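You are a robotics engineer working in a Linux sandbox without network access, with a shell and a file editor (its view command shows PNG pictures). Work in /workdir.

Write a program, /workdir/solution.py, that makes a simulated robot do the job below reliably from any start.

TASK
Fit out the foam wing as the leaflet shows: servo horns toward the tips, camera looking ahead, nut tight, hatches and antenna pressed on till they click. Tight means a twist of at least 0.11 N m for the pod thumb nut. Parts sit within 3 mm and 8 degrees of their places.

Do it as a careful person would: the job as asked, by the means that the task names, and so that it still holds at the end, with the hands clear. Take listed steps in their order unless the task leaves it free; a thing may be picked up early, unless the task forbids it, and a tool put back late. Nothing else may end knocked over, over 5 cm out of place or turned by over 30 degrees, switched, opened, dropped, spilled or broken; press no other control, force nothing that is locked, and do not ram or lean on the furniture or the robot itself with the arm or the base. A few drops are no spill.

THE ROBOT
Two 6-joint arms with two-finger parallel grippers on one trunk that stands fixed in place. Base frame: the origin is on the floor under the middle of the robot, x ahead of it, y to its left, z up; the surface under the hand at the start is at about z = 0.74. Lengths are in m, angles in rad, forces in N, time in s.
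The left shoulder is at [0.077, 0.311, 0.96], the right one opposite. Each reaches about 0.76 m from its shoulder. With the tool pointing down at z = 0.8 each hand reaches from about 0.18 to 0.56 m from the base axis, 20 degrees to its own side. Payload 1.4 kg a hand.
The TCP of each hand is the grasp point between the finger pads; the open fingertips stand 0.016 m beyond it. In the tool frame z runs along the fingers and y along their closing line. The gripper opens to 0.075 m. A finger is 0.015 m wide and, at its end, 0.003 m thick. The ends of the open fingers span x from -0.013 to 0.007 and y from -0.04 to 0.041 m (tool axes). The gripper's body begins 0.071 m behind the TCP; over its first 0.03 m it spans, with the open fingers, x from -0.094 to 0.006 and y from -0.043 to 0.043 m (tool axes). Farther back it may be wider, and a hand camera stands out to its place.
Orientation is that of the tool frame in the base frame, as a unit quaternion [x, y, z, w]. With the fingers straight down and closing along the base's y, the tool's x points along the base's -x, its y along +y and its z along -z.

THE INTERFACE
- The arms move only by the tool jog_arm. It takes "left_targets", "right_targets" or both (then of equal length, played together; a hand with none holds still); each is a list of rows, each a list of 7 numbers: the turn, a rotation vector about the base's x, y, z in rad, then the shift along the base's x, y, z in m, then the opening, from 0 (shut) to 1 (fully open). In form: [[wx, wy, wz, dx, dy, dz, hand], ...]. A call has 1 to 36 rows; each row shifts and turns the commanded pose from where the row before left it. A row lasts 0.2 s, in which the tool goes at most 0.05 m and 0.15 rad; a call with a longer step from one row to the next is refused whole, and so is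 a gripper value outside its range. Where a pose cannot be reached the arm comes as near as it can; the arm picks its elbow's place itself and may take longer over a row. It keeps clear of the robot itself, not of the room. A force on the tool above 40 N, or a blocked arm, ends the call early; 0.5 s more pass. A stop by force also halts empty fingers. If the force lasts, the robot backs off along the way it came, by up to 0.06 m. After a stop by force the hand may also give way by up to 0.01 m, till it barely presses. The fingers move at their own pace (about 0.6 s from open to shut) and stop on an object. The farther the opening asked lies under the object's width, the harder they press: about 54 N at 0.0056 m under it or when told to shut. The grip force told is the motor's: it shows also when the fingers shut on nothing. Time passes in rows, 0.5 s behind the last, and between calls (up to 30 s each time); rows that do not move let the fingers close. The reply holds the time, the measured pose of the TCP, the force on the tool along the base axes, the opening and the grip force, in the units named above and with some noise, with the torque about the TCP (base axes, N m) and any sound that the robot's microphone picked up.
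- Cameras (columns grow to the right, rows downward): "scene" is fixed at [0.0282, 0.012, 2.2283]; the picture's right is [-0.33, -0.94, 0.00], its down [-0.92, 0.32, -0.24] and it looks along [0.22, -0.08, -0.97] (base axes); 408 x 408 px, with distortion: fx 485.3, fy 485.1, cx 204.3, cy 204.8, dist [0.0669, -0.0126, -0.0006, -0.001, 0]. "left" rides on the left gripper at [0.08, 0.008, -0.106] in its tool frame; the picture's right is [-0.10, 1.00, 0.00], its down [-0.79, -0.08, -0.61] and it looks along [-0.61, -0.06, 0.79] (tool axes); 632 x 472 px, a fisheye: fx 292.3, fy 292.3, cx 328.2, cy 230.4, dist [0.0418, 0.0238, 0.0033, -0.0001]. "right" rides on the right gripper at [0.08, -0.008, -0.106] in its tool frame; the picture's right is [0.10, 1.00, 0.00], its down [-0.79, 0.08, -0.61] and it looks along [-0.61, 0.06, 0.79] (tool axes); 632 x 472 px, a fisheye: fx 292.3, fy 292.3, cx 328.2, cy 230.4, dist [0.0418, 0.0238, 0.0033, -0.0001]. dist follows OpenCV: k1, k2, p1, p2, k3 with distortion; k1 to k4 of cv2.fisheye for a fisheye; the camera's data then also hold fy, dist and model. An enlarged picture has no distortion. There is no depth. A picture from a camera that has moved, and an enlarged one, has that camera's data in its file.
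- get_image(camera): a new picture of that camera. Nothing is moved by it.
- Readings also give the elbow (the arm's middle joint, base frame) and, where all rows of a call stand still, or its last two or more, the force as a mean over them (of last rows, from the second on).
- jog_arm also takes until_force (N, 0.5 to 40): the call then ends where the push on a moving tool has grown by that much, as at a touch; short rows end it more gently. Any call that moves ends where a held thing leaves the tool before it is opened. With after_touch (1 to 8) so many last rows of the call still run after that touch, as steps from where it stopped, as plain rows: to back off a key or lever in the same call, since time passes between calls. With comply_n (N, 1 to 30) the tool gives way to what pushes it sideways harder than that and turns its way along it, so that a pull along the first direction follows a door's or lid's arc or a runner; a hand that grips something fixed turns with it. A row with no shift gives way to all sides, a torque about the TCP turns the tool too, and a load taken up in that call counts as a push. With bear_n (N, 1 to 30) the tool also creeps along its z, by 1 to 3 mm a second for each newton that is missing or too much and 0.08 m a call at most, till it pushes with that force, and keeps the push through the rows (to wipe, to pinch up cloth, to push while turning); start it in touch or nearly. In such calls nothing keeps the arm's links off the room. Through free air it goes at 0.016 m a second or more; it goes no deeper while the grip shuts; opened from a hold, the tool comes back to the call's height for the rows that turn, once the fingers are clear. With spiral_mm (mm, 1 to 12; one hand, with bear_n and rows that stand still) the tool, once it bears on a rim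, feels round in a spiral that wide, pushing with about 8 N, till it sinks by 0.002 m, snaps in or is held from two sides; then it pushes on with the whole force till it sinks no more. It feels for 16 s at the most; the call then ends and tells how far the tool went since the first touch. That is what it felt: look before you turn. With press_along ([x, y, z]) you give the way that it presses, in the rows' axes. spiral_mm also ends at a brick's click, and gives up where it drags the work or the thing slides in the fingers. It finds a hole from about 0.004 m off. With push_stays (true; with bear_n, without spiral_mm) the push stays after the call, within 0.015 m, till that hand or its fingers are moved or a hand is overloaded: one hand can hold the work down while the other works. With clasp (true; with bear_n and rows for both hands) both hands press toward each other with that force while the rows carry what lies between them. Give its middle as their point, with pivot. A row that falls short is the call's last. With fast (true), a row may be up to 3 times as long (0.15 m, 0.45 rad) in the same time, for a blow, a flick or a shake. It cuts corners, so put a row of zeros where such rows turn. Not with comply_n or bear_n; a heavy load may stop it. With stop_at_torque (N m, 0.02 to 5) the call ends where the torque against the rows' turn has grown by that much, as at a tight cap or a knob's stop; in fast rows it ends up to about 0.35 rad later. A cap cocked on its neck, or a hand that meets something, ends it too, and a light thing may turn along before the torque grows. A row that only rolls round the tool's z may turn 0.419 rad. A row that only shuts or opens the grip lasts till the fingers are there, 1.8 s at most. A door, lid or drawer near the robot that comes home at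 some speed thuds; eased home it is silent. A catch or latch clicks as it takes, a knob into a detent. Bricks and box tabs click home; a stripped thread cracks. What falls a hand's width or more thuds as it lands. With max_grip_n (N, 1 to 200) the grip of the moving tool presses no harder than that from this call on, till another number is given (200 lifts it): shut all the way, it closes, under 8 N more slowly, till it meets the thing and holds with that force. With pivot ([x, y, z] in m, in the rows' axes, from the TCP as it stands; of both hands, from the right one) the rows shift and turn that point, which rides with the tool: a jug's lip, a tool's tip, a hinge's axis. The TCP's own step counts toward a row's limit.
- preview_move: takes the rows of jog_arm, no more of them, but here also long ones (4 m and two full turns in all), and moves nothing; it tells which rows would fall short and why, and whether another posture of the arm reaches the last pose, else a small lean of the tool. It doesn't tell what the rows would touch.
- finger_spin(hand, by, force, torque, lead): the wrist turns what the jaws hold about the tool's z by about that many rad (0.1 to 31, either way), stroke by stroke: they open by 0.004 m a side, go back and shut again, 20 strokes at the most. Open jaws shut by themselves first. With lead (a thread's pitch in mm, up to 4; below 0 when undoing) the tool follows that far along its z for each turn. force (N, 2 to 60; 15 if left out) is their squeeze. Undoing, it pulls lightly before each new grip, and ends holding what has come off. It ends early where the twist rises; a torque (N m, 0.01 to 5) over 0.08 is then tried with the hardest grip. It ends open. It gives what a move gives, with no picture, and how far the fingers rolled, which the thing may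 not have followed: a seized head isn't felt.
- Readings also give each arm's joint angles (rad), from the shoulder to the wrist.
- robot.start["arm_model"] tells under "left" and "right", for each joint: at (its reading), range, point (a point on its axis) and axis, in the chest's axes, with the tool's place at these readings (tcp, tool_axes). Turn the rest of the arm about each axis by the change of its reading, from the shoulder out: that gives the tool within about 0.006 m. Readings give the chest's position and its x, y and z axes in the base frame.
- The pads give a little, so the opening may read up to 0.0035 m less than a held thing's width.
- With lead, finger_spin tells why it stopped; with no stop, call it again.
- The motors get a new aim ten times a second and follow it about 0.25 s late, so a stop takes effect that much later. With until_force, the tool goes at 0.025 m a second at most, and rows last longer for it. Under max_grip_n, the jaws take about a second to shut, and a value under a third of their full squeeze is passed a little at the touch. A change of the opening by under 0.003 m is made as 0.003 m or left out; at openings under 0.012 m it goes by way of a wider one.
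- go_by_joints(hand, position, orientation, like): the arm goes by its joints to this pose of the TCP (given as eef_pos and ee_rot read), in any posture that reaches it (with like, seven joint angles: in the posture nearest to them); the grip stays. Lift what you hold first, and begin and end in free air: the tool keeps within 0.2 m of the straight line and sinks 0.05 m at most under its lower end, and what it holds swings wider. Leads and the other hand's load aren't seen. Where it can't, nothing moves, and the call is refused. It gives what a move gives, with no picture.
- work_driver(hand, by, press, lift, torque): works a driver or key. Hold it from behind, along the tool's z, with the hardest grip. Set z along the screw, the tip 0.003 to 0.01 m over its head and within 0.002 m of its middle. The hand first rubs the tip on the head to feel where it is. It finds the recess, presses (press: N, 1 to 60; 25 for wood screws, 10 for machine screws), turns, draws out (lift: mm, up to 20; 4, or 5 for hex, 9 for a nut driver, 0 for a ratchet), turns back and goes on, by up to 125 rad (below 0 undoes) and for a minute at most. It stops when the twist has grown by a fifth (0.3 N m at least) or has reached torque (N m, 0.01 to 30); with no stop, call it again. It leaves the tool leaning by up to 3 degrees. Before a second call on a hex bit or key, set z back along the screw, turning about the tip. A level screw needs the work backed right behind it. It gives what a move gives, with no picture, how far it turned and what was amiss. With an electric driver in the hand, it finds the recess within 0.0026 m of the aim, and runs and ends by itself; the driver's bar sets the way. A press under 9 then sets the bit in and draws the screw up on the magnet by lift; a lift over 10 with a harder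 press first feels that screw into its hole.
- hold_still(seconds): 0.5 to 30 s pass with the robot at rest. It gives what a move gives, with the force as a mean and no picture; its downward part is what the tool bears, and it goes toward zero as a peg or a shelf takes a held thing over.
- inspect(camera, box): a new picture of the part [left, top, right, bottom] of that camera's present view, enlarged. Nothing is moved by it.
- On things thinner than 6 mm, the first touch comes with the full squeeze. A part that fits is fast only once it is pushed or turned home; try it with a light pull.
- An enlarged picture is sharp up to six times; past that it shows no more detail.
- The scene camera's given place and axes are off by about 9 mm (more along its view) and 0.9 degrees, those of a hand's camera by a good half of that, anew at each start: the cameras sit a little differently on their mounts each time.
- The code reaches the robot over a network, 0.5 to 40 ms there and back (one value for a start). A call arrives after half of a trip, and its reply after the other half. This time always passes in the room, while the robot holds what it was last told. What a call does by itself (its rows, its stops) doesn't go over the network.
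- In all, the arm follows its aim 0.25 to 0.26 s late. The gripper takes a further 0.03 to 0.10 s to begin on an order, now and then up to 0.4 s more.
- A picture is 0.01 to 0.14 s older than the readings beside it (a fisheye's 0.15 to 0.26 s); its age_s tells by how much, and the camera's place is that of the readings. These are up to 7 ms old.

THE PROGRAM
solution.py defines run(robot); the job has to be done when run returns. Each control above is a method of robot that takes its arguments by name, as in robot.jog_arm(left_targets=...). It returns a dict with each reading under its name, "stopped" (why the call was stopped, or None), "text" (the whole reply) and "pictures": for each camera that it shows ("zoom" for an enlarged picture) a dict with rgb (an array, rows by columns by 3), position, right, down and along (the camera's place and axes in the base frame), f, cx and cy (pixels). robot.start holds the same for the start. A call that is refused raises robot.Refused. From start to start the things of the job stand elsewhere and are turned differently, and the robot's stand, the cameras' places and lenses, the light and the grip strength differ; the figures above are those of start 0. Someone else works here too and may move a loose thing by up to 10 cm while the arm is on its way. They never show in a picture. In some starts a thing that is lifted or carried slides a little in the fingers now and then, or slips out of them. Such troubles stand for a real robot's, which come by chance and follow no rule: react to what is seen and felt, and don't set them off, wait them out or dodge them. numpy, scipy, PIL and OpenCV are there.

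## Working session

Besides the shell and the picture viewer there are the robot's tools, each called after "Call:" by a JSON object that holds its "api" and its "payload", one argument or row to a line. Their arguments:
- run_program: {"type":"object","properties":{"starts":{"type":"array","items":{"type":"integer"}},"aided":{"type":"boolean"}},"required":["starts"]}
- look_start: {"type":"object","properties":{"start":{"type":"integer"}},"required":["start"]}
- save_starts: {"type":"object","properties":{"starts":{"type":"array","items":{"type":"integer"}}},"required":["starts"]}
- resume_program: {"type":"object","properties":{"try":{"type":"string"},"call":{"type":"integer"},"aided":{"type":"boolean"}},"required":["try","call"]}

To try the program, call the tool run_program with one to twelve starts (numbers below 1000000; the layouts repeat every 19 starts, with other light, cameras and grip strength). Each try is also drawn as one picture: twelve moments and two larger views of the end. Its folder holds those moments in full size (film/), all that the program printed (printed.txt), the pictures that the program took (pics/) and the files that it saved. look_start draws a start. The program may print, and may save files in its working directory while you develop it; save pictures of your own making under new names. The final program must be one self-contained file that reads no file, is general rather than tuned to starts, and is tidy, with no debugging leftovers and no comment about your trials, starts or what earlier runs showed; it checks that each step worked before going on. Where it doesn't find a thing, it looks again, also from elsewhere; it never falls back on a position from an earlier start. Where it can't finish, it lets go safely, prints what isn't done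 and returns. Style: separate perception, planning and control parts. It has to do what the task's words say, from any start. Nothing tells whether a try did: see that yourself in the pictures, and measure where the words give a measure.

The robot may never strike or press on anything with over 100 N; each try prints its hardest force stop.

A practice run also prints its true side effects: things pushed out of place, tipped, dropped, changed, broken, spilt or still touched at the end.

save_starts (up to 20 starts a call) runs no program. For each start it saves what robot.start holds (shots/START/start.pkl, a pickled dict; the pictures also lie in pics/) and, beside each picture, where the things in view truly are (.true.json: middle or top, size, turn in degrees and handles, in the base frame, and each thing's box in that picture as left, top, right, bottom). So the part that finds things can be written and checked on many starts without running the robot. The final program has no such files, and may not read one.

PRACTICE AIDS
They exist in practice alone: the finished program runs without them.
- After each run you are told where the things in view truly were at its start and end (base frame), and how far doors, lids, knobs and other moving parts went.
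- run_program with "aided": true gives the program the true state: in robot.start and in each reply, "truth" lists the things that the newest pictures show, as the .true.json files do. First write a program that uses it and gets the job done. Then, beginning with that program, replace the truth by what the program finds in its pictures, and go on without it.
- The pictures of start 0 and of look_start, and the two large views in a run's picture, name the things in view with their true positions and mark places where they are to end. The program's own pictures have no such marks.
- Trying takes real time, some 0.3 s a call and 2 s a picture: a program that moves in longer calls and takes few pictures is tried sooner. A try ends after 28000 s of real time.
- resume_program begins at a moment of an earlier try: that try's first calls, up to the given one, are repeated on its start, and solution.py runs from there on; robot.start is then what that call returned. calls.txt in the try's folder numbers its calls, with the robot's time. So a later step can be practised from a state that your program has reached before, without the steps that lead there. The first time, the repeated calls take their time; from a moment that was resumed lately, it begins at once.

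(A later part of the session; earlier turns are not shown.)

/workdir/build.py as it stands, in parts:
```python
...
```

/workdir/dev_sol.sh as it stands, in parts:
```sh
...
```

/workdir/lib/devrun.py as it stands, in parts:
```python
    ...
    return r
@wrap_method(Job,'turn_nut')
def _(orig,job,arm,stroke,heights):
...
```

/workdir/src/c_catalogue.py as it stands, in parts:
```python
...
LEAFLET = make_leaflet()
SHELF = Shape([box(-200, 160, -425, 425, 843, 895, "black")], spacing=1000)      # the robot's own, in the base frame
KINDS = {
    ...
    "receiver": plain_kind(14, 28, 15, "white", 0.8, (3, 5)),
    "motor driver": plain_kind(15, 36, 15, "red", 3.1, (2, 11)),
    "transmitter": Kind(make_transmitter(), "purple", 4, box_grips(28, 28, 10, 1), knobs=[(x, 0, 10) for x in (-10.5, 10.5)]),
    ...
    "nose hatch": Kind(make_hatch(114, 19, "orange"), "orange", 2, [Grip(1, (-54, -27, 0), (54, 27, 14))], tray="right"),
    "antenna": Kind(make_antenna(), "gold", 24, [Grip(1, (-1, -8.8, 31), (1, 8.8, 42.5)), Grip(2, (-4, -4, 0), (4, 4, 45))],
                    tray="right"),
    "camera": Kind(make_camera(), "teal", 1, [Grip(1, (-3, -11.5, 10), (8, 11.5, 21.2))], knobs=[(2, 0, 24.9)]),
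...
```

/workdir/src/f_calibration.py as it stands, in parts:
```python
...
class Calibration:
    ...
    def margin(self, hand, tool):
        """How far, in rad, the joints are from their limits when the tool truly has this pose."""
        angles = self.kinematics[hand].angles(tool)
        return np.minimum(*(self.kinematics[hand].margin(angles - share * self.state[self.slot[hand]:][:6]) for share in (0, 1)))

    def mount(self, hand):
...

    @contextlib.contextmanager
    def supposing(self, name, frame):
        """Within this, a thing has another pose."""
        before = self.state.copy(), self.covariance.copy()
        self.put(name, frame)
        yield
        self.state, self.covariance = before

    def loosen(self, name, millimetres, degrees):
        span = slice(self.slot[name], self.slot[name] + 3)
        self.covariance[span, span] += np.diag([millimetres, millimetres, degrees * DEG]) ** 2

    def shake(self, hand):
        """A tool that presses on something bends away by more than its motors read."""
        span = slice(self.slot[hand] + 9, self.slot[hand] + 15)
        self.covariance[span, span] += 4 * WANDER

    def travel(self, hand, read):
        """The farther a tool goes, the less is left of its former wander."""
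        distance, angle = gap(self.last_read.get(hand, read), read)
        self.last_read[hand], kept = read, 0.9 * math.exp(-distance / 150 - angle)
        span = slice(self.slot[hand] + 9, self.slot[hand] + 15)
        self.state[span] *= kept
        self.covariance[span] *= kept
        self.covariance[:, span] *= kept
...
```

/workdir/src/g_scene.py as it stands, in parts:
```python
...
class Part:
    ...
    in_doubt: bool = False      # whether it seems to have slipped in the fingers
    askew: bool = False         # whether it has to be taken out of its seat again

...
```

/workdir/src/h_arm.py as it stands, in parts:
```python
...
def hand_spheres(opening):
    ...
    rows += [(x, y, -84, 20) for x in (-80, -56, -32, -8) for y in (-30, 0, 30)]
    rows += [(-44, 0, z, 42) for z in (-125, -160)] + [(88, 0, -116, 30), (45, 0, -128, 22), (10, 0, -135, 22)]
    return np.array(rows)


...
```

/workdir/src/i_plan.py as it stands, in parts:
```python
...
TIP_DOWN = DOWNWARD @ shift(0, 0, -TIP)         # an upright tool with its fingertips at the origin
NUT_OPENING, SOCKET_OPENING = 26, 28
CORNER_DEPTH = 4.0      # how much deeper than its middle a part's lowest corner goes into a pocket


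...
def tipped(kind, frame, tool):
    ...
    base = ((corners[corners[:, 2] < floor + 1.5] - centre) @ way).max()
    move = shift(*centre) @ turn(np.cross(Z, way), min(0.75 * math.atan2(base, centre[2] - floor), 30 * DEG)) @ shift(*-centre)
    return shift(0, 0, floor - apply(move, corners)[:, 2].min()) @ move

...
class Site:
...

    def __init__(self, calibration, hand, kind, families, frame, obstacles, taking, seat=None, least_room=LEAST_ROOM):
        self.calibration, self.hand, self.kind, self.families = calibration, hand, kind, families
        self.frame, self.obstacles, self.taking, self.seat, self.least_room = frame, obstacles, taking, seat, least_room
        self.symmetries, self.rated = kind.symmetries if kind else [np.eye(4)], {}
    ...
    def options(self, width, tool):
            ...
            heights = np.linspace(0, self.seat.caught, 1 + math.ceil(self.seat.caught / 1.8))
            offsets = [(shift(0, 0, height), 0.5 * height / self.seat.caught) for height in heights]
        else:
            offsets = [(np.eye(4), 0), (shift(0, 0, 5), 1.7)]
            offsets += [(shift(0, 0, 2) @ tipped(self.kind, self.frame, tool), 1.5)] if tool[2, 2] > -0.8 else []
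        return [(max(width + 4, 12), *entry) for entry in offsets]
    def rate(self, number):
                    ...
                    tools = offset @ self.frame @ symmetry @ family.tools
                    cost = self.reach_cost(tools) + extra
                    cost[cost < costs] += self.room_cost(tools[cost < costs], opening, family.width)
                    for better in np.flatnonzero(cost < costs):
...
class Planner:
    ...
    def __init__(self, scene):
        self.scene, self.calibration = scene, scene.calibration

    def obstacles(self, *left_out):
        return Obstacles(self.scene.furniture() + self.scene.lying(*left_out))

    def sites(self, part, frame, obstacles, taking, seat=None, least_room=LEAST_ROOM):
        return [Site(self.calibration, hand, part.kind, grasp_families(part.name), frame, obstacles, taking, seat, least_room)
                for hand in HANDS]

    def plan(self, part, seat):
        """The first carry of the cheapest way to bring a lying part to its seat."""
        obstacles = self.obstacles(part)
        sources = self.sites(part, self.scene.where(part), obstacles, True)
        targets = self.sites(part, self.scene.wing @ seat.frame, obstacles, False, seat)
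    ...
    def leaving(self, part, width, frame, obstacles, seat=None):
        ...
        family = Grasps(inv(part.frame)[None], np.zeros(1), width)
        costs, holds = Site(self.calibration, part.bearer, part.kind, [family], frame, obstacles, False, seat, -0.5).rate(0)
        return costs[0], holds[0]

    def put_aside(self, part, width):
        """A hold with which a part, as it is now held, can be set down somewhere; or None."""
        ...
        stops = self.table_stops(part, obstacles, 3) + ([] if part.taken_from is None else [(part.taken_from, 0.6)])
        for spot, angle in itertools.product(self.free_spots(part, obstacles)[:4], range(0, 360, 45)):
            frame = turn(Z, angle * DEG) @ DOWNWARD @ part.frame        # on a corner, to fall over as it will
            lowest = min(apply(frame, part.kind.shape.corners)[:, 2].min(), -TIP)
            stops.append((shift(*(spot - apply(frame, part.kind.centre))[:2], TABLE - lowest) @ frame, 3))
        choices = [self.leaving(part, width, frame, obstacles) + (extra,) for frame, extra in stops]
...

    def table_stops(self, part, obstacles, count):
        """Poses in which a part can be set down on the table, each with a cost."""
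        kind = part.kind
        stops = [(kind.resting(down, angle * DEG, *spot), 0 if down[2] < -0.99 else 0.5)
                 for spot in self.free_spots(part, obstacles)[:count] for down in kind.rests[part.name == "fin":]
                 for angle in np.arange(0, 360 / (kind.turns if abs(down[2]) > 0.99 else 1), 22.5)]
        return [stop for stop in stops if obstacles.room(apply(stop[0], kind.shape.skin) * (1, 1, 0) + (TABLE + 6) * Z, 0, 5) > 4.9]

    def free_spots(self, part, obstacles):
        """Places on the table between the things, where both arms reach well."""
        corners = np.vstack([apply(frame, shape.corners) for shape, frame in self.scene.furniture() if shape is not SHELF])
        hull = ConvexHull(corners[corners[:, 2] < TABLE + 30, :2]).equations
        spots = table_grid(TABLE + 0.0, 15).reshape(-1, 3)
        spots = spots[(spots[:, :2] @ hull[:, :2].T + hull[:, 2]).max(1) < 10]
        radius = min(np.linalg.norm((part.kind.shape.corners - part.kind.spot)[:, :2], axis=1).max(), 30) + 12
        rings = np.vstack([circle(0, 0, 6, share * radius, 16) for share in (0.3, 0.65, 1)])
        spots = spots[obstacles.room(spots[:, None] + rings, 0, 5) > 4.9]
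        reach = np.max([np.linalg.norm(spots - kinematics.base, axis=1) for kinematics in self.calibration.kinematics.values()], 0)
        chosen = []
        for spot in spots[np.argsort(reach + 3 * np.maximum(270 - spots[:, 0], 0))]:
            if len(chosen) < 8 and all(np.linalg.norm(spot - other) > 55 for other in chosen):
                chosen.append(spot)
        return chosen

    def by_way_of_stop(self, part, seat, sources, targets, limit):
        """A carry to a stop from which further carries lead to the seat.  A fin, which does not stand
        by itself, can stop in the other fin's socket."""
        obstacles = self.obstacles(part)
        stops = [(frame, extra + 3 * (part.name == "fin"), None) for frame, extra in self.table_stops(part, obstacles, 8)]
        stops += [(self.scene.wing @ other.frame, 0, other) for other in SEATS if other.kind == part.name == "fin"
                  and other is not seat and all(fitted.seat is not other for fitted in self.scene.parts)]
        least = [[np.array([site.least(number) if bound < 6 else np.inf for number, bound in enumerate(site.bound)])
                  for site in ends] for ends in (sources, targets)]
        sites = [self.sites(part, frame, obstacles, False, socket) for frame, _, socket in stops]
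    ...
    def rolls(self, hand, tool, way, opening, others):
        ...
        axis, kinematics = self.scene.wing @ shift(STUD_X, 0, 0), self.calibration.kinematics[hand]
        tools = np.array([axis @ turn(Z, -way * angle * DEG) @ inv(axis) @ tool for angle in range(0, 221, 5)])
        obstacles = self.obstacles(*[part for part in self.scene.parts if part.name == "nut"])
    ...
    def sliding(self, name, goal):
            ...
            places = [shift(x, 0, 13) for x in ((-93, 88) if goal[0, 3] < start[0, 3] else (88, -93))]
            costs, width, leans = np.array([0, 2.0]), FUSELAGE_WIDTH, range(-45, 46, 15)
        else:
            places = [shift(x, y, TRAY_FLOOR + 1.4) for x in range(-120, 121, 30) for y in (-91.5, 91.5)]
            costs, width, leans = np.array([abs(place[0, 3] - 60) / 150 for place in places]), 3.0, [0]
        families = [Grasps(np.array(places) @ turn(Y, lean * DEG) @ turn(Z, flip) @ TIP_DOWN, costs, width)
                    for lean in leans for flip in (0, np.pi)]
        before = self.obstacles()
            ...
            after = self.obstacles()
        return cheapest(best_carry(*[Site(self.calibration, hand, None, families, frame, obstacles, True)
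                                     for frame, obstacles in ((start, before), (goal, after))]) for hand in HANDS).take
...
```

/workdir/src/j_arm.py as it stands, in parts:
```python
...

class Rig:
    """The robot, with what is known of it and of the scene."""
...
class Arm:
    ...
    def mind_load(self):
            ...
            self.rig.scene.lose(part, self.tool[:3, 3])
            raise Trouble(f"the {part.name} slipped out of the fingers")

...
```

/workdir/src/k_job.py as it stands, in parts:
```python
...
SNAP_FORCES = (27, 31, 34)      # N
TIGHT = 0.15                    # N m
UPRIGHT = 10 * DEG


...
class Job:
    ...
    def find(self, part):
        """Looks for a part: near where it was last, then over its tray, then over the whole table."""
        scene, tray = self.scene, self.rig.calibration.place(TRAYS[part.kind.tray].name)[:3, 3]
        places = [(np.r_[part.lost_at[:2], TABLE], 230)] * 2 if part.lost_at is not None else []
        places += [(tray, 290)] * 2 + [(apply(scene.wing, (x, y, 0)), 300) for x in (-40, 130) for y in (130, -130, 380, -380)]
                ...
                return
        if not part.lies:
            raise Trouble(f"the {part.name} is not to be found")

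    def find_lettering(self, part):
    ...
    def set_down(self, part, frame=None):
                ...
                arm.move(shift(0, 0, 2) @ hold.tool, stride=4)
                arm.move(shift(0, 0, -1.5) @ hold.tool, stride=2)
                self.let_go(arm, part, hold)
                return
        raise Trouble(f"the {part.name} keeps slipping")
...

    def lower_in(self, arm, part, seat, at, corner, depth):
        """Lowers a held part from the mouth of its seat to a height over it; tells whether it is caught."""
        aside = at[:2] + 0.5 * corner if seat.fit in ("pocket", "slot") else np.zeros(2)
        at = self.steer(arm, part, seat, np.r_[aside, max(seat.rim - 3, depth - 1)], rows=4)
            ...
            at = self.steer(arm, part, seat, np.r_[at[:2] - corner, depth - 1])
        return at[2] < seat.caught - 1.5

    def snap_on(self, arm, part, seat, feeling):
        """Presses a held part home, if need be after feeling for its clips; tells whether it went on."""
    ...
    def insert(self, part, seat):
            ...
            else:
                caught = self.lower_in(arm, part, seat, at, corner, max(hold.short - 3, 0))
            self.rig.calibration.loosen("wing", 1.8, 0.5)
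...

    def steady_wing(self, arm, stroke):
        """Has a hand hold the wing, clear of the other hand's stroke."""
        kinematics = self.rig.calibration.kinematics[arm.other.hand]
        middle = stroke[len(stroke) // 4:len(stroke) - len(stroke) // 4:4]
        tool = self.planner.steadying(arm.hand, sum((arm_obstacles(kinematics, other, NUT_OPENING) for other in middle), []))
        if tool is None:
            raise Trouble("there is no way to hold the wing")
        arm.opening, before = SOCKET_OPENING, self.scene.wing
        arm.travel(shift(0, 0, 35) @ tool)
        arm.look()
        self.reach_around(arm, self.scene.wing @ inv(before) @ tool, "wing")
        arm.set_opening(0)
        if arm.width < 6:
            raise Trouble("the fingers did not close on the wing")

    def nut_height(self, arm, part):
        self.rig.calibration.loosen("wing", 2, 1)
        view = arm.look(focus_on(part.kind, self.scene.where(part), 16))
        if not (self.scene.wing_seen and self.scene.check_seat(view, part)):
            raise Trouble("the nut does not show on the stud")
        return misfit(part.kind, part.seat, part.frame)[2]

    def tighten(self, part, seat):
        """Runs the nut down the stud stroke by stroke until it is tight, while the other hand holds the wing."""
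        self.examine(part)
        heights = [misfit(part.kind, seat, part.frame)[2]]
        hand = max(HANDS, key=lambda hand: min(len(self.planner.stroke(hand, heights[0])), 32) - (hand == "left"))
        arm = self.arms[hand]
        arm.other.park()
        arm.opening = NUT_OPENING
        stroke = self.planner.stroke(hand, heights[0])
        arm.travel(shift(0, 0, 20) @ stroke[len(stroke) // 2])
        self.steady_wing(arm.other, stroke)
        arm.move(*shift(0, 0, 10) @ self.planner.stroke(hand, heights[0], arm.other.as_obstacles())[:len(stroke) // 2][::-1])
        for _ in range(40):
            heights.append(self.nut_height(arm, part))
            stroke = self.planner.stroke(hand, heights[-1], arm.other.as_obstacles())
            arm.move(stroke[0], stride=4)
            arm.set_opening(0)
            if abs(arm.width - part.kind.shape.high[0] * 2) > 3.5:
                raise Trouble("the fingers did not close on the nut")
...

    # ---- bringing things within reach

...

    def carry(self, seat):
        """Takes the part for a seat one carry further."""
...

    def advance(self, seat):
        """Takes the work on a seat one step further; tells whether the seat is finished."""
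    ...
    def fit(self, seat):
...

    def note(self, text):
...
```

```bash
cd /workdir; source env.sh; cat lib/rp.py | head -30; ls runs/028_start12 runs/028_start12/cp; sed -n '66,71p' runs/028_start12/calls.txt | cut -c1-260; cat > t15.py <<'EOT'
from rp import *
np.set_printoptions(suppress=True,linewidth=200,precision=1)
scene,hand,shots,opening,others=load_obs('028_12',65)
read=camera_pose(shots[-1])@inv(scene.nominal_mounts[hand]); scene.observe(hand,shots,opening,others); tool=scene.calibration.tool(hand,read)
p=scene.load(hand); print(tool,np.arccos(-tool[2,2])/DEG); print(tool@p.frame)
T=shift(270.9-tool[0,3],-152.6-tool[1,3],793.4-tool[2,3])@tool
sp=hand_spheres(17); P=apply(T,sp[:,:3]); low=P[:,2]-sp[:,3]; i=low.argmin(); print(sp[i],P[i],low[i]); print('antenna low',apply(T@p.frame,p.kind.shape.corners)[:,2].min())
for n,(s,f) in enumerate(scene.furniture()):
    d=s.clearance(apply(inv(f),P))-sp[:,3]; print(n,round(d.min(),1),sp[d.argmin()])
print(scene.calibration.kinematics[hand].links(T))
EOT
python3 t15.py
```

```text
"""offline replay of an observation"""
from cal import *
import core
def load_obs(run,call):
    a,b=run.split('_'); scene,hand,shots,opening,others=pickle.load(open(f'/workdir/runs/{a}_start{b}/obs/{call:04d}.pkl','rb'))
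    for s in shots: s['rgb']=np.ascontiguousarray(cv2.imdecode(s['rgb'],1)[...,::-1])
    for p in scene.parts:
        if p.seat: p.seat=next(s for s in SEATS if s.name==p.seat.name)
    return scene,hand,shots,opening,others
def replay(run,call):
    scene,*rest=load_obs(run,call); return scene,scene.observe(*rest)
def part(scene,name): return next(p for p in scene.parts if p.name==name)
def f6(s): return '('+' '.join(f'{x:.1f}' for x in s[:3])+' | '+' '.join(f'{x/DEG:.1f}' for x in s[3:])+')'
runs/028_start12:
an
calls.txt
cp
film
film.png
log.txt
obs
pics
printed.txt
solution.py

runs/028_start12/cp:
0016_video_transmitter.pkl
0053_antenna.pkl
66 134.9 s jog_arm
67 135.9 s jog_arm
68 137.5 s jog_arm
69 138.5 s jog_arm
70 139.8 s jog_arm
71 140.8 s jog_arm
[[  -0.     1.     0.   268.1]
 [   0.6    0.     0.8 -154.3]
 [   0.8    0.    -0.6  829.8]
 [   0.     0.     0.     1. ]] 50.15202552288654
[[   0.5   -0.9    0.   266. ]
 [   0.9    0.5    0.1 -147.5]
 [  -0.1   -0.     1.   782.9]
 [   0.     0.     0.     1. ]]
[-84.9 -33.1 -55.    0. ] [ 238.4 -249.3  763.2] 763.1667471971039
antenna low 745.6305777835122
0 60.7 [ -8. -30. -84.  20.]
1 311.7 [ 4. 10. 16.  0.]
2 45.7 [ -44.    0. -125.   42.]
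3 27.6 [ 4. 10. 16.  0.]
4 375.1 [-80.  30. -84.  20.]
[[ 217.  -306.4 1185.8]
 [ 231.2 -306.9 1124.3]
 [ 245.5 -307.5 1062.9]
 [ 259.7 -308.1 1001.5]
 [ 273.9 -308.7  940.1]
 [ 270.7 -308.5  866.1]]
```

```bash
cd /workdir; source env.sh
cat > e1.py <<'EOT'
from ed import *
sub('c_catalogue.py','''SHELF = Shape([box(-200, 160, -425, 425, 843, 895, "black")], spacing=1000)      # the robot's own, in the base frame''',
'''SHELF = Shape([box(-200, 160, -425, 425, 795, 859, "black"), box(-200, 62, -425, 425, 859, 1060, "black")]
              + [box(0, 128, y - 60, y + 60, 859, 1022, "black") for y in (-300, 300)], spacing=1000)     # the robot's trunk''')
sub('h_arm.py','''    rows += [(-44, 0, z, 42) for z in (-125, -160)] + [(88, 0, -116, 30), (45, 0, -128, 22), (10, 0, -135, 22)]
    return np.array(rows)
''','''    rows += [(-44, 0, z, 42) for z in (-125, -160)] + [(82, y, -123, 17) for y in (-13, 13)] + [(x, 0, -128, 16) for x in (45, 10)]
    return np.array(rows)


HAND_CORNERS = np.array([(x, y * side, z) for side in (1, -1) for x, y, z in (
    (5.6, 24, -14), (5.6, 41, -55), (-70, 37, -45), (-90, 41, -60), (4, 43, -95), (-94, 43, -95), (-44, 38, -140), (96, 14, -119))])


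def room_to_shelf(tools):
    """How far a half-open hand is from the robot's own trunk; 50 stands for far."""
    room, near = np.full(tools.shape[:-2], 50.0), tools[..., 0, 3] < 345
    room[near] = SHELF.clearance(carried(tools[near], HAND_CORNERS).reshape(-1, 3)).reshape(-1, len(HAND_CORNERS)).min(1)
    return room
''')
sub('f_calibration.py','''        """How far, in rad, the joints are from their limits when the tool truly has this pose."""
        angles = self.kinematics[hand].angles(tool)
        return np.minimum(*(self.kinematics[hand].margin(angles - share * self.state[self.slot[hand]:][:6]) for share in (0, 1)))
''','''        """How far, in rad, an arm is from its limits when the tool truly has this pose.  The trunk is
        one of them, as the controller keeps the hand, as it reads it, 6 mm off."""
        kinematics = self.kinematics[hand]
        angles = kinematics.angles(tool)
        read = angles - self.state[self.slot[hand]:][:6]
        return np.minimum.reduce([kinematics.margin(angles), kinematics.margin(read), (room_to_shelf(kinematics.tool(read)) - 4) / 50])
''')
# planner
sub('i_plan.py','''    move = shift(*centre) @ turn(np.cross(Z, way), min(0.75 * math.atan2(base, centre[2] - floor), 30 * DEG)) @ shift(*-centre)
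''','''    angle = np.clip(math.atan2(base, centre[2] - floor) - 12 * DEG, 0, 30 * DEG)
    move = shift(*centre) @ turn(np.cross(Z, way), angle) @ shift(*-centre)
''')
sub('i_plan.py','''    def __init__(self, calibration, hand, kind, families, frame, obstacles, taking, seat=None, least_room=LEAST_ROOM):
        self.calibration, self.hand, self.kind, self.families = calibration, hand, kind, families
''','''    def __init__(self, planner, hand, kind, families, frame, obstacles, taking, seat=None, least_room=LEAST_ROOM):
        self.planner, self.calibration, self.hand, self.kind, self.families = planner, planner.calibration, hand, kind, families
''')
sub('i_plan.py','''            offsets = [(shift(0, 0, height), 0.5 * height / self.seat.caught) for height in heights]
        else:
            offsets = [(np.eye(4), 0), (shift(0, 0, 5), 1.7)]
''','''            offsets = [(shift(0, 0, height), 0.5 * share + share ** 4) for height, share in zip(heights, heights / self.seat.caught)]
        elif self.kind.topples and self.frame[2, 2] > 0.9:
            offsets = [(np.eye(4), 0)]
        else:
            offsets = [(np.eye(4), 0), (shift(0, 0, 5), 1.7)]
''')
sub('i_plan.py','''                    cost = self.reach_cost(tools) + extra
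''','''                    cost = self.reach_cost(tools) + extra + self.planner.misgivings(self.hand, tools)
''')
sub('i_plan.py','''        self.scene, self.calibration = scene, scene.calibration

    def obstacles''','''        self.scene, self.calibration = scene, scene.calibration
        self.shunned = []       # the holds that have not worked

    def misgivings(self, hand, tools):
        """What some poses cost for being at the place of one that has not worked, and the more if they are like it."""
        costs = np.zeros(len(tools))
        for hold in self.shunned:
            near = np.linalg.norm(tools[:, :3, 3] - hold.tool[:3, 3], axis=1) < 30
            alike = np.einsum("nij,ij->n", tools[:, :3, :3], hold.tool[:3, :3]) > 1 + 2 * math.cos(20 * DEG)
            costs += (hold.hand == hand) * near * (0.8 + 1.5 * alike)
        return costs

    def obstacles''')
sub('i_plan.py','''        return [Site(self.calibration, hand, part.kind, grasp_families(part.name), frame, obstacles, taking, seat, least_room)
                for hand in HANDS]''','''        return [Site(self, hand, part.kind, grasp_families(part.name), frame, obstacles, taking, seat, least_room) for hand in HANDS]''')
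sub('i_plan.py','Site(self.calibration, part.bearer,','Site(self, part.bearer,')
sub('i_plan.py','''*[Site(self.calibration, hand, None,''','''*[Site(self, hand, None,''')
cut('i_plan.py','    def table_stops','    def by_way_of_stop','''    def table_stops(self, part, obstacles, count):
        """Poses in which a part can be set down, each with a cost."""
        kind = part.kind
        stops = [(kind.resting(down, angle * DEG, *spot), 0 if down[2] < -0.99 else 0.5, spot[2])
                 for spot in self.free_spots(part, obstacles, count) for down in kind.rests[part.name == "fin":]
                 for angle in np.arange(0, 360 / (kind.turns if abs(down[2]) > 0.99 else 1), 22.5)]
        return [(frame, cost) for frame, cost, floor in stops
                if obstacles.room(apply(frame, kind.shape.skin) * (1, 1, 0) + (floor + 6) * Z, 0, 5) > 4.9]

    def free_spots(self, part, obstacles, count):
        """Free places between the trays where both arms reach well, and places in the trays.  What
        could roll off the table is kept in a tray."""
        corners = np.vstack([apply(frame, TRAY.corners) for _, frame in self.scene.trays()])
        hull = ConvexHull(corners[:, :2]).equations
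        spots = table_grid(TABLE + 0.0, 15).reshape(-1, 3)
        spots = spots[(spots[:, :2] @ hull[:, :2].T + hull[:, 2]).max(1) < 8]
        bases = [kinematics.base for kinematics in self.calibration.kinematics.values()]
        reach = np.max([np.linalg.norm(spots - base, axis=1) for base in bases], 0)
        areas = [] if part.kind.topples else [(spots[np.argsort(reach + 3 * np.maximum(270 - spots[:, 0], 0))], count)]
        for _, frame in self.scene.trays():
            spots = apply(frame, np.array(list(itertools.product(range(-105, 106, 15), range(-45, 46, 15), [TRAY_FLOOR]))))
            reach = np.min([np.linalg.norm(spots - base, axis=1) for base in bases], 0)
            areas.append((spots[np.argsort(np.abs(reach - 420) + 0.5 * np.abs(spots[:, 1] - frame[1, 3]))], 3 if part.kind.topples else 1))
        radius = min(np.linalg.norm((part.kind.shape.corners - part.kind.spot)[:, :2], axis=1).max(), 30) + 12
        rings, chosen = np.vstack([circle(0, 0, 5.5, share * radius, 16) for share in (0.3, 0.65, 1)]), []
        for spots, count in areas:
            limit = len(chosen) + count
            for spot in spots[obstacles.room(spots[:, None] + rings, 0, 5) > 4.9]:
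                if len(chosen) < limit and all(np.linalg.norm(spot - other) > 55 for other in chosen):
                    chosen.append(spot)
        return chosen

''')
sub('i_plan.py','itertools.product(self.free_spots(part, obstacles)[:4], range(0, 360, 45))','itertools.product(self.free_spots(part, obstacles, 3), range(0, 360, 45))')
sub('i_plan.py','[:2], TABLE - lowest) @ frame, 3))','[:2], spot[2] - lowest) @ frame, 3))')
sub('i_plan.py','self.table_stops(part, obstacles, 8)]','self.table_stops(part, obstacles, 6)]')
sub('i_plan.py','''    def put_aside(self, part, width):''','''    def widest(self, part, hold):
        """How wide the fingers can open to leave a part that they have set down."""
        sweep, kinematics = raised(hold.tool, RAISES, way_out(hold.tool)), self.calibration.kinematics[hold.hand]
        openings = np.minimum(hold.opening + np.array([18, 10, 4]), FULL_OPENING)
        return next((opening for opening in openings if self.obstacles(part).room_for_arm(kinematics, sweep, opening, 4).min() > 2.5),
                    hold.opening)

    def put_aside(self, part, width):''')
# job
sub('k_job.py','''                arm.move(shift(0, 0, -1.5) @ hold.tool, stride=2)
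                self.let_go(arm, part, hold)
''','''                arm.move(shift(0, 0, max(-1.5, (arm.tool - hold.tool)[2, 3] - 4.5)) @ hold.tool, stride=2)
                self.let_go(arm, part, replace(hold, opening=self.planner.widest(part, hold)))
''')
sub('k_job.py','''    def lower_in(self, arm, part, seat, at, corner, depth):
        """Lowers a held part from the mouth of its seat to a height over it; tells whether it is caught."""
''','''    def lower_in(self, arm, part, seat, at, corner, short):
        """Lowers a held part from the mouth of its seat as far as the fingers can follow; tells whether it is caught."""
        depth = max(short - 3, 0)
''')
sub('k_job.py','''        return at[2] < seat.caught - 1.5

    def snap_on''','''        return at[2] < max(seat.caught - 1.5, short - 0.5)

    def snap_on''')
sub('k_job.py','at, corner, max(hold.short - 3, 0))','at, corner, hold.short)')
cut('k_job.py','    def carry(self, seat):','    def advance','''    @contextlib.contextmanager
    def trying(self, hold):
        """Has the planner shun a hold if it leads to trouble."""
        try:
            yield
        except Slip:
            raise
        except Trouble:
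            self.planner.shunned.append(hold)
            raise

    def carry(self, seat):
        """Takes the part for a seat one carry further."""
        part, carry = self.choose(seat)
        if not carry.take:
            return self.nudge(part)
        with self.trying(carry.take):
            if not (hold := self.approach(part, carry.take)):
                return None
            self.take(part, hold)
        with self.trying(carry.leave):
            return self.insert(part, carry.seat) if carry.seat else self.set_down(part, carry.leave.frame)

''')
sub('k_job.py','''            self.done.append(seat)
''','''            self.done.append(seat)
        self.planner.shunned.clear()
''')
sub('j_arm.py','''class Rig:''','''class Slip(Trouble):
    """A part has left the fingers."""


class Rig:''')
sub('j_arm.py','raise Trouble(f"the {part.name} slipped out','raise Slip(f"the {part.name} slipped out')
cut('k_job.py','    def steady_wing','    # ---- bringing things','''    def steady_wing(self, arm, stroke):
        """Brings a hand's fingers around a fin's socket, clear of the other hand's stroke."""
        kinematics = self.rig.calibration.kinematics[arm.other.hand]
        middle = stroke[len(stroke) // 4:len(stroke) - len(stroke) // 4:4]
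        tool = self.planner.steadying(arm.hand, sum((arm_obstacles(kinematics, other, NUT_OPENING) for other in middle), []))
        if tool is None:
            raise Trouble("there is no way to hold the wing")
        arm.opening, before = SOCKET_OPENING, self.scene.wing
        arm.travel(shift(0, 0, 35) @ tool)
        arm.look()
        self.reach_around(arm, self.scene.wing @ inv(before) @ tool, "wing")

    def nut_height(self, arm, part):
        self.rig.calibration.loosen("wing", 2, 1)
        view = arm.look(focus_on(part.kind, self.scene.where(part), 16))
        if not (self.scene.wing_seen and self.scene.check_seat(view, part)):
            raise Trouble("the nut does not show on the stud")
        return misfit(part.kind, part.seat, part.frame)[2]

    def tighten(self, part, seat):
        """Runs the nut down the stud until it is tight, while the other hand holds the wing.  The nut's
        height is measured between bouts of strokes, with the foam let go."""
        self.examine(part)
        height = misfit(part.kind, seat, part.frame)[2]
        hand = max(HANDS, key=lambda hand: min(len(self.planner.stroke(hand, height)), 32) - (hand == "left"))
        arm = self.arms[hand]
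        arm.other.park()
        arm.opening = NUT_OPENING
        stroke = self.planner.stroke(hand, height)
        arm.travel(shift(0, 0, 20) @ stroke[len(stroke) // 2])
        self.steady_wing(arm.other, stroke)
        arm.move(*shift(0, 0, 10) @ self.planner.stroke(hand, height, arm.other.as_obstacles())[:len(stroke) // 2][::-1])
        heights, tight = [self.nut_height(arm, part)], False
        while len(heights) < 10 and not (tight and heights[-1] < SEATED):
            arm.other.set_opening(0)
            if arm.other.width < 6:
                raise Trouble("the fingers did not close on the wing")
            stalled = len(heights) > 1 and heights[-2] - heights[-1] < 0.2 and heights[-1] > SEATED
            tight = self.run_down(arm, part, heights[-1], stalled)
            arm.other.set_opening(SOCKET_OPENING)
            heights.append(self.nut_height(arm, part))
        arm.rise(45)
        arm.other.rise(45)
        return tight and heights[-1] < SEATED

    def run_down(self, arm, part, height, stalled):
        """A bout of strokes on the nut; tells whether two in a row were stopped by its twist."""
        stops, near = 0, height < SEATED + 0.2
        for _ in range(2 if stalled else 5):
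            stroke = self.planner.stroke(arm.hand, height, arm.other.as_obstacles())
            arm.move(stroke[0], stride=4)
            arm.set_opening(0)
            if abs(arm.width - part.kind.shape.high[0] * 2) > 3.5:
                raise Trouble("the fingers did not close on the nut")
            stroke, start = arm.rolls(1)[:8 if stops else len(stroke)], arm.tool
            if near:
                stopped = arm.move(*stroke, swing=0.05, stop_at_torque=TIGHT)
            else:
                stopped = arm.move(*stroke, stop_at_torque=2 * TIGHT, **{"bear_n": 3} if stalled else {"swing": 0.25, "fast": True})
            stops = stops + 1 if "torque" in (stopped or "") else 0
            height -= PITCH * len(stroke) * ROLL_STEP / (2 * np.pi)
            arm.set_opening(NUT_OPENING)
            arm.move(*shift(0, 0, 8) @ arm.rolls(-1), swing=0.35, stride=8, fast=True)
            if stops == 2 or not near and height < SEATED + 0.2:
                break
        return near and stops == 2

''')
sub('k_job.py','''TIGHT = 0.15                    # N m
''','''TIGHT = 0.15                    # N m
PITCH, SEATED = 0.7, 0.8        # the nut's thread, and the height under which it may be down
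''')
sub('k_job.py','stroke, start = arm.rolls(1)[:8 if stops else len(stroke)], arm.tool','stroke = arm.rolls(1)[:8 if stops else len(stroke)]')
sub('k_job.py','for _ in range(2 if stalled else 5):','for number in range(7):')
sub('k_job.py','if stops == 2 or not near and height < SEATED + 0.2:','if stops == 2 or stalled and number or not near and (stops or height < SEATED + 0.2):')
sub('i_plan.py','''axis @ turn(Z, -way * angle * DEG) @ inv(axis) @ tool for angle in range(0, 221, 5)]''','''axis @ turn(Z, -way * angle) @ inv(axis) @ tool for angle in np.arange(45) * ROLL_STEP]''')
sub('i_plan.py','''NUT_OPENING, SOCKET_OPENING = 26, 28
''','''NUT_OPENING, SOCKET_OPENING = 26, 28
ROLL_STEP = 5 * DEG
''')
sub('k_job.py','''        scene, tray = self.scene, self.rig.calibration.place(TRAYS[part.kind.tray].name)[:3, 3]
''','''        if part.missed > 1:
            raise Trouble(f"the {part.name} is gone")
        scene, tray = self.scene, self.rig.calibration.place(TRAYS[part.kind.tray].name)[:3, 3]
''')
sub('k_job.py','''        if not part.lies:
            raise Trouble(f"the {part.name} is not to be found")''','''        if not part.lies:
            part.missed += 1
            raise Trouble(f"the {part.name} is not to be found")''')
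sub('g_scene.py','''    askew: bool''','''    missed: int = 0             # how often the whole table was searched for it in vain
    askew: bool''')
EOT
python3 e1.py; sed -n 1,22p src/a_base.py; sed -n 208,222p src/c_catalogue.py; grep -n "def clearance" -A8 src/b_shapes.py; sed -n '/^SHELF\|ROLL/p' src/k_job.py
```

```text
"""Fits out the foam flying wing in the order of its leaflet.

Lengths are in mm and angles in rad; a pose is a 4 x 4 matrix.  The file has four parts:
geometry and the catalogue of shapes, perception, planning, and control.
"""
import contextlib
import functools
import itertools
import math
import time
from dataclasses import dataclass, field, replace

import cv2
import numpy as np
from scipy.spatial import ConvexHull
from scipy.spatial.transform import Rotation, Slerp

cv2.setNumThreads(1)

# ======================================================================================
# Geometry
# ======================================================================================
    """A kind of part.  It is the same after a turn of 360 / `turns` degrees about z, and also upside
    down if it is reversible.  `lettering` gives the half sizes of the print on its top.  A thin part
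    shows only its edge to the camera of the hand that holds it.  `knobs` are the points to press it on."""

    def __init__(self, shape, colour, turns, grips, lettering=None, reversible=False, thin=False, tray="left", knobs=None):
        self.shape, self.colour, self.turns, self.grips = shape, colour, turns, grips
        self.lettering, self.thin, self.tray = lettering, thin, tray
        self.knobs = np.array(knobs or [(0, 0, shape.high[2])], float)
        self.symmetries = [turn(Z, 2 * np.pi * step / turns) for step in range(turns)]
        if reversible:
            self.symmetries += [shift(0, 0, shape.high[2]) @ turn(Y, np.pi) @ other for other in self.symmetries]
        square = abs(2 * shape.high[0] - shape.high[2]) < 2
        self.lookalikes = [shift(*shape.middle) @ turn(Y, angle * DEG) @ shift(*-shape.middle)
                           for angle in range(0, 360 if lettering else 1, 90 if square else 180)]
        coloured = np.vstack([solid.corners for solid in shape.solids if solid.colour == colour])
155:    def clearance(self, points):
156-        """Roughly the distance of each point from the shape; negative inside."""
157-        heights = points @ self.normals.T - self.offsets
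158-        return np.maximum.reduceat(heights, self.first_plane, axis=1).min(1)
159-
160-
            height -= PITCH * len(stroke) * ROLL_STEP / (2 * np.pi)
```

```bash
cd /workdir; source env.sh; cat > e1.py <<'EOT'
from ed import *
sub('c_catalogue.py','''`knobs` are the points to press it on."""

    def __init__(self, shape, colour, turns, grips, lettering=None, reversible=False, thin=False, tray="left", knobs=None):''','''One that topples stands on a narrow
    foot.  `knobs` are the points to press it on."""

    def __init__(self, shape, colour, turns, grips, lettering=None, reversible=False, thin=False, topples=False, tray="left", knobs=None):''')
sub('c_catalogue.py','self.lettering, self.thin, self.tray = lettering, thin, tray','self.lettering, self.thin, self.topples, self.tray = lettering, thin, topples, tray')
sub('c_catalogue.py','''(4, 4, 45))],
                    tray="right"),''','''(4, 4, 45))],
                    topples=True, tray="right"),''')
sub('h_arm.py','''    room[near] = SHELF.clearance(carried(tools[near], HAND_CORNERS).reshape(-1, 3)).reshape(-1, len(HAND_CORNERS)).min(1)
''','''    points = carried(tools[near], HAND_CORNERS)[:, :, None]
    beyond = np.maximum([solid.low for solid in SHELF.solids] - points, points - [solid.high for solid in SHELF.solids])
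    room[near] = np.linalg.norm(np.maximum(beyond, 0), axis=-1).min((1, 2))
''')
sub('h_arm.py','room, near = np.full(tools.shape[:-2], 50.0), tools[..., 0, 3] < 345','room, near = np.full(tools.shape[:-2], 50.0), np.asarray(tools[..., 0, 3] < 345)')
EOT
python3 e1.py; python3 build.py; python3 - <<'EOT'
import re
s=open('lib/devrun.py').read()
s=s[:s.index("@wrap_method(Job,'turn_nut')")]+'''@wrap_method(Job,'run_down')
def _(orig,job,arm,part,height,stalled):
    checkpoint(job,'nut %.1f'%height)
    r=orig(job,arm,part,height,stalled); log('run_down',r); return r
'''
open('lib/devrun.py','w').write(s)
EOT
cat t7.py; cat > t15.py <<'EOT'
from rp import *
import glob,devrun
from devrun import tl
def show(c): print(c.seat.name if c.seat else 'table','%.1f'%c.cost,*([tl(c.take),'>',tl(c.leave),np.round(c.leave.frame[:3,3]),np.round(c.leave.frame[:3,2],1)] if c.take else []))
for run,n,name,st in (('028_12',57,'antenna','antenna'),('028_4',74,'motor driver','motor driver')):
    scene,view=replay(run,n); pl=Planner(scene); p=part(scene,name); s=next(s for s in SEATS if s.name==st)
    for i in range(4):
        t=time.time(); c=core.Planner.plan(pl,p,s); print('%.0fs'%(time.time()-t),end=' '); show(c)
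        if not c.take or c.seat: break
        scene.lay(p,c.leave.frame@c.leave.symmetry)
EOT
python3 t15.py; rm -rf log.txt obs an
```

```text
from truthscene import *
import time
def tl(h): return '%.0f'%(np.arccos(min(-h.tool[2,2],1))/DEG)
only=sys.argv[1].split(',')
for i in map(int,sys.argv[2:]):
    S=truth_scene(i); P=Planner(S); out=[]; t0=time.time()
    g=P.wing_goal()
    if g is not None: S.calibration.put("wing",g)
    for t in TRAYS.values():
        g=P.tray_goal(t.name)
        if g is not None: h=P.sliding(t.name,g); out.append(t.name+(" "+h.hand+str(h.grasp[:3,3].round()) if h else " STUCK")); S.calibration.put(t.name,g)
    for seat in SEATS:
        parts=[p for p in S.parts if p.name==seat.kind and not p.seat and p.bearer]
        if not parts: out.append(seat.name[:8]+' absent'); continue
        part=parts[0]
        if seat.kind in only:
            f=S.where(part); msg=seat.name[:9]+str(f[:3,3].round())+':'
            for leg in range(4):
                c,part=min(((P.plan(p,seat),p) for p in parts),key=lambda e:e[0].cost); parts=[part]
                if not c.take: msg+='NONE'; break
                msg+=f"{c.take.hand[0].upper()}{tl(c.take)}/{tl(c.leave)}"+f'({c.cost:.1f})'
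                if c.seat is seat: break
                msg+='}' if c.seat else '>'; S.lay(part,c.leave.frame); part.seat=c.seat
            out.append(msg)
        part.bearer,part.frame,part.seat='wing',seat.frame,seat
    print(i,'%.0fs'%(time.time()-t0),' '.join(out),flush=True)
2s table 8.6 right tilt 35 head -14 open 23 short 0.0 > right tilt 60 head -150 open 22 short 0.0 [ 320. -473.  744.] [0. 0. 1.]
0s antenna 0.3 right tilt 0 head -135 open 27 short 0.0 > right tilt 0 head -0 open 22 short 0.0 [ 358. -154.  767.] [0. 0. 1.]
11s table 8.2 left tilt 0 head 88 open 24 short 0.0 > left tilt 0 head -0 open 19 short 0.0 [405. 301. 752.] [0. 1. 0.]
0s motor driver 4.3 left tilt 45 head 90 open 45 short 0.0 > left tilt 45 head -0 open 40 short 6.0 [442. -83. 759.] [0. 0. 1.]
```

```bash
cd /workdir; source env.sh; K="spar,servo,battery,autopilot,receiver,motor driver,transmitter,satellite,pod,nut,tail hatch,nose hatch,antenna,camera,fin"; (timeout 500 python3 t7.py "$K" 11 10 13 2 > o1.txt 2>&1 &) ; timeout 500 python3 t7.py "$K" 14 7 17 18 > o2.txt 2>&1; sleep 5; cat o1.txt o2.txt | sed -e 's/\[[^]]*\]//g' | cut -c1-620
```

```text
11 17s gear tray STUCK spar:R0/0(2.4) left serv:L15/15(2.0) right ser:L15/15(3.7) battery:L0/0(0.7) autopilot:L0/0(0.7) radio rec:L0/0(0.9) motor dri:L0/0(1.3) video tra:L0/0(2.5) satellite:L0/0(1.4) motor pod:L15/15(0.3) thumb nut:R15/15(0.7) tail hatc:R15/15(0.7) nose hatc:R15/15(0.5) antenna:R40/45(5.0)>R0/0(0.3) camera:L0/0(0.6) right fin:L45/45(3.0) left fin:L15/15(1.3)
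10 10s spar:R0/0(2.4) left serv:L0/0(2.6) right ser:R15/15(3.1) battery:L0/0(0.8) autopilot:L30/30(1.7) radio rec:L15/15(1.3) motor dri:L30/30(2.4) video tra:L30/30(3.3) satellite:L0/0(1.4) motor pod:L45/45(1.7) thumb nut:R15/15(0.7) tail hatc:R0/0(0.4) nose hatc:R0/0(0.4) antenna:R10/11(11.4)>R40/45(5.0)>R0/0(0.3) camera:L0/0(0.6) right fin:R45/45(2.5) left fin:L15/15(1.3)
13 12s spar:R0/0(2.4) left serv:L0/0(3.2) right ser:R15/15(4.3) battery:L0/0(0.7) autopilot:L15/15(1.1) radio rec:L0/0(1.0) motor dri:L15/15(1.9) video tra:L15/15(2.8) satellite:L0/0(1.4) motor pod:L30/30(0.9) thumb nut:R15/15(1.2) tail hatc:R0/0(0.5) nose hatc:R0/0(0.2) antenna:R7/6(11.5)>R40/45(4.9)>R0/0(0.3) camera:L0/0(0.6) right fin:R60/60(3.8) left fin:L15/15(1.3)
2 24s spar:R0/0(2.4) left serv:L0/0(5.4)>R0/0(2.4) right ser:R30/30(3.4) battery:L15/15(2.0) autopilot:L45/45(2.8) radio rec:R30/30(1.8) motor dri:R30/30(2.3) video tra:L45/45(4.2) satellite:L15/15(1.7) motor pod:L15/15(3.1)>R15/15(0.3) thumb nut:R15/15(1.7) tail hatc:R15/15(0.7) nose hatc:R0/0(0.2) antenna:R24/20(12.6)>R40/45(5.0)>R0/0(0.3) camera:L15/15(1.1) right fin:R45/45(2.5) left fin:L30/30(1.7)
14 18s gear tray left spar:R0/0(2.4) left serv:L0/0(2.4) right ser:R15/15(3.6) battery:L0/0(0.8) autopilot:L30/30(1.7) radio rec:L15/15(1.3) motor dri:L30/30(2.3) video tra:L30/30(3.3) satellite:L0/0(1.4) motor pod:L45/45(1.7) thumb nut:R15/15(1.7) tail hatc:R0/0(1.8) nose hatc:R0/0(0.2) antenna:R10/11(11.4)>R40/45(5.0)>R0/0(0.3) camera:L0/0(0.6) right fin:R45/45(2.5) left fin:L15/15(1.3)
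7 11s spar:R0/0(2.4) left serv:L15/15(3.2) right ser:R30/30(4.8) battery:L0/0(0.7) autopilot:L15/15(1.1) radio rec:L0/0(0.9) motor dri:L15/15(2.6) video tra:L15/15(2.8) satellite:L0/0(1.4) motor pod:L30/30(0.8) thumb nut:R15/15(0.7) tail hatc:R0/0(0.4) nose hatc:R0/0(0.2) antenna:R40/45(5.2)>R0/0(0.3) camera:L30/30(4.4)>L15/15(0.7) right fin:R60/60(3.8) left fin:L15/15(1.3)
17 25s spar:R0/0(2.4) left serv:L0/0(5.4)>R0/0(2.4) right ser:R0/0(2.4) battery:L15/15(1.6) autopilot:R30/30(2.1) radio rec:R15/15(1.3) motor dri:R15/15(1.9) video tra:L45/45(4.2) satellite:L15/15(1.7) motor pod:L0/0(2.9)>R0/0(0.2) thumb nut:R15/15(0.7) tail hatc:R15/15(0.7) nose hatc:R0/0(0.2) antenna:R40/45(5.0)>R0/0(0.3) camera:L15/15(2.1) right fin:R30/30(1.7) left fin:L15/15(1.3)
18 19s spar:R0/0(2.4) left serv:L15/15(3.1) right ser:L15/15(5.3)>R15/15(2.2) battery:L0/0(0.7) autopilot:L0/0(0.7) radio rec:L0/0(0.9) motor dri:L0/0(1.3) video tra:L0/0(2.4) satellite:L0/0(1.4) motor pod:L15/15(0.3) thumb nut:R15/15(0.7) tail hatc:R0/0(0.6) nose hatc:R0/0(0.2) antenna:R10/11(11.4)>R40/45(5.0)>R0/0(0.3) camera:L0/0(0.6) right fin:L45/45(3.1) left fin:L15/15(1.3)
```

```bash
cd /workdir; source env.sh; cat > e1.py <<'EOT'
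from ed import *
sub('i_plan.py','''        families = [Grasps(np.array(places) @ turn(Y, lean * DEG) @ turn(Z, flip) @ TIP_DOWN, costs, width)
                    for lean in leans for flip in (0, np.pi)]''','''        families = [Grasps((place @ turn(Y, lean * DEG) @ turn(Z, flip) @ TIP_DOWN)[None], np.array([cost]), width)
                    for place, cost in zip(places, costs) for lean in leans for flip in (0, np.pi)]''')
sub('i_plan.py','np.array([0, 2.0]), FUSELAGE_WIDTH','(0, 2.0), FUSELAGE_WIDTH')
sub('i_plan.py','np.array([abs(place[0, 3] - 60) / 150 for place in places]), 3.0','[abs(place[0, 3] - 60) / 150 for place in places], 3.0')
EOT
python3 e1.py; python3 build.py; python3 t7.py "x" 11 14; ./dev_sol.sh '[SEATS[i] for i in {0:(9,10),13:(9,10),12:(7,13),4:(6,),11:(1,2),10:(7,13),6:(9,10)}[START]]' 1500
```

```text
11 0s gear tray left[60. 92. 21.]
14 0s gear tray left[60. 92. 21.]
```

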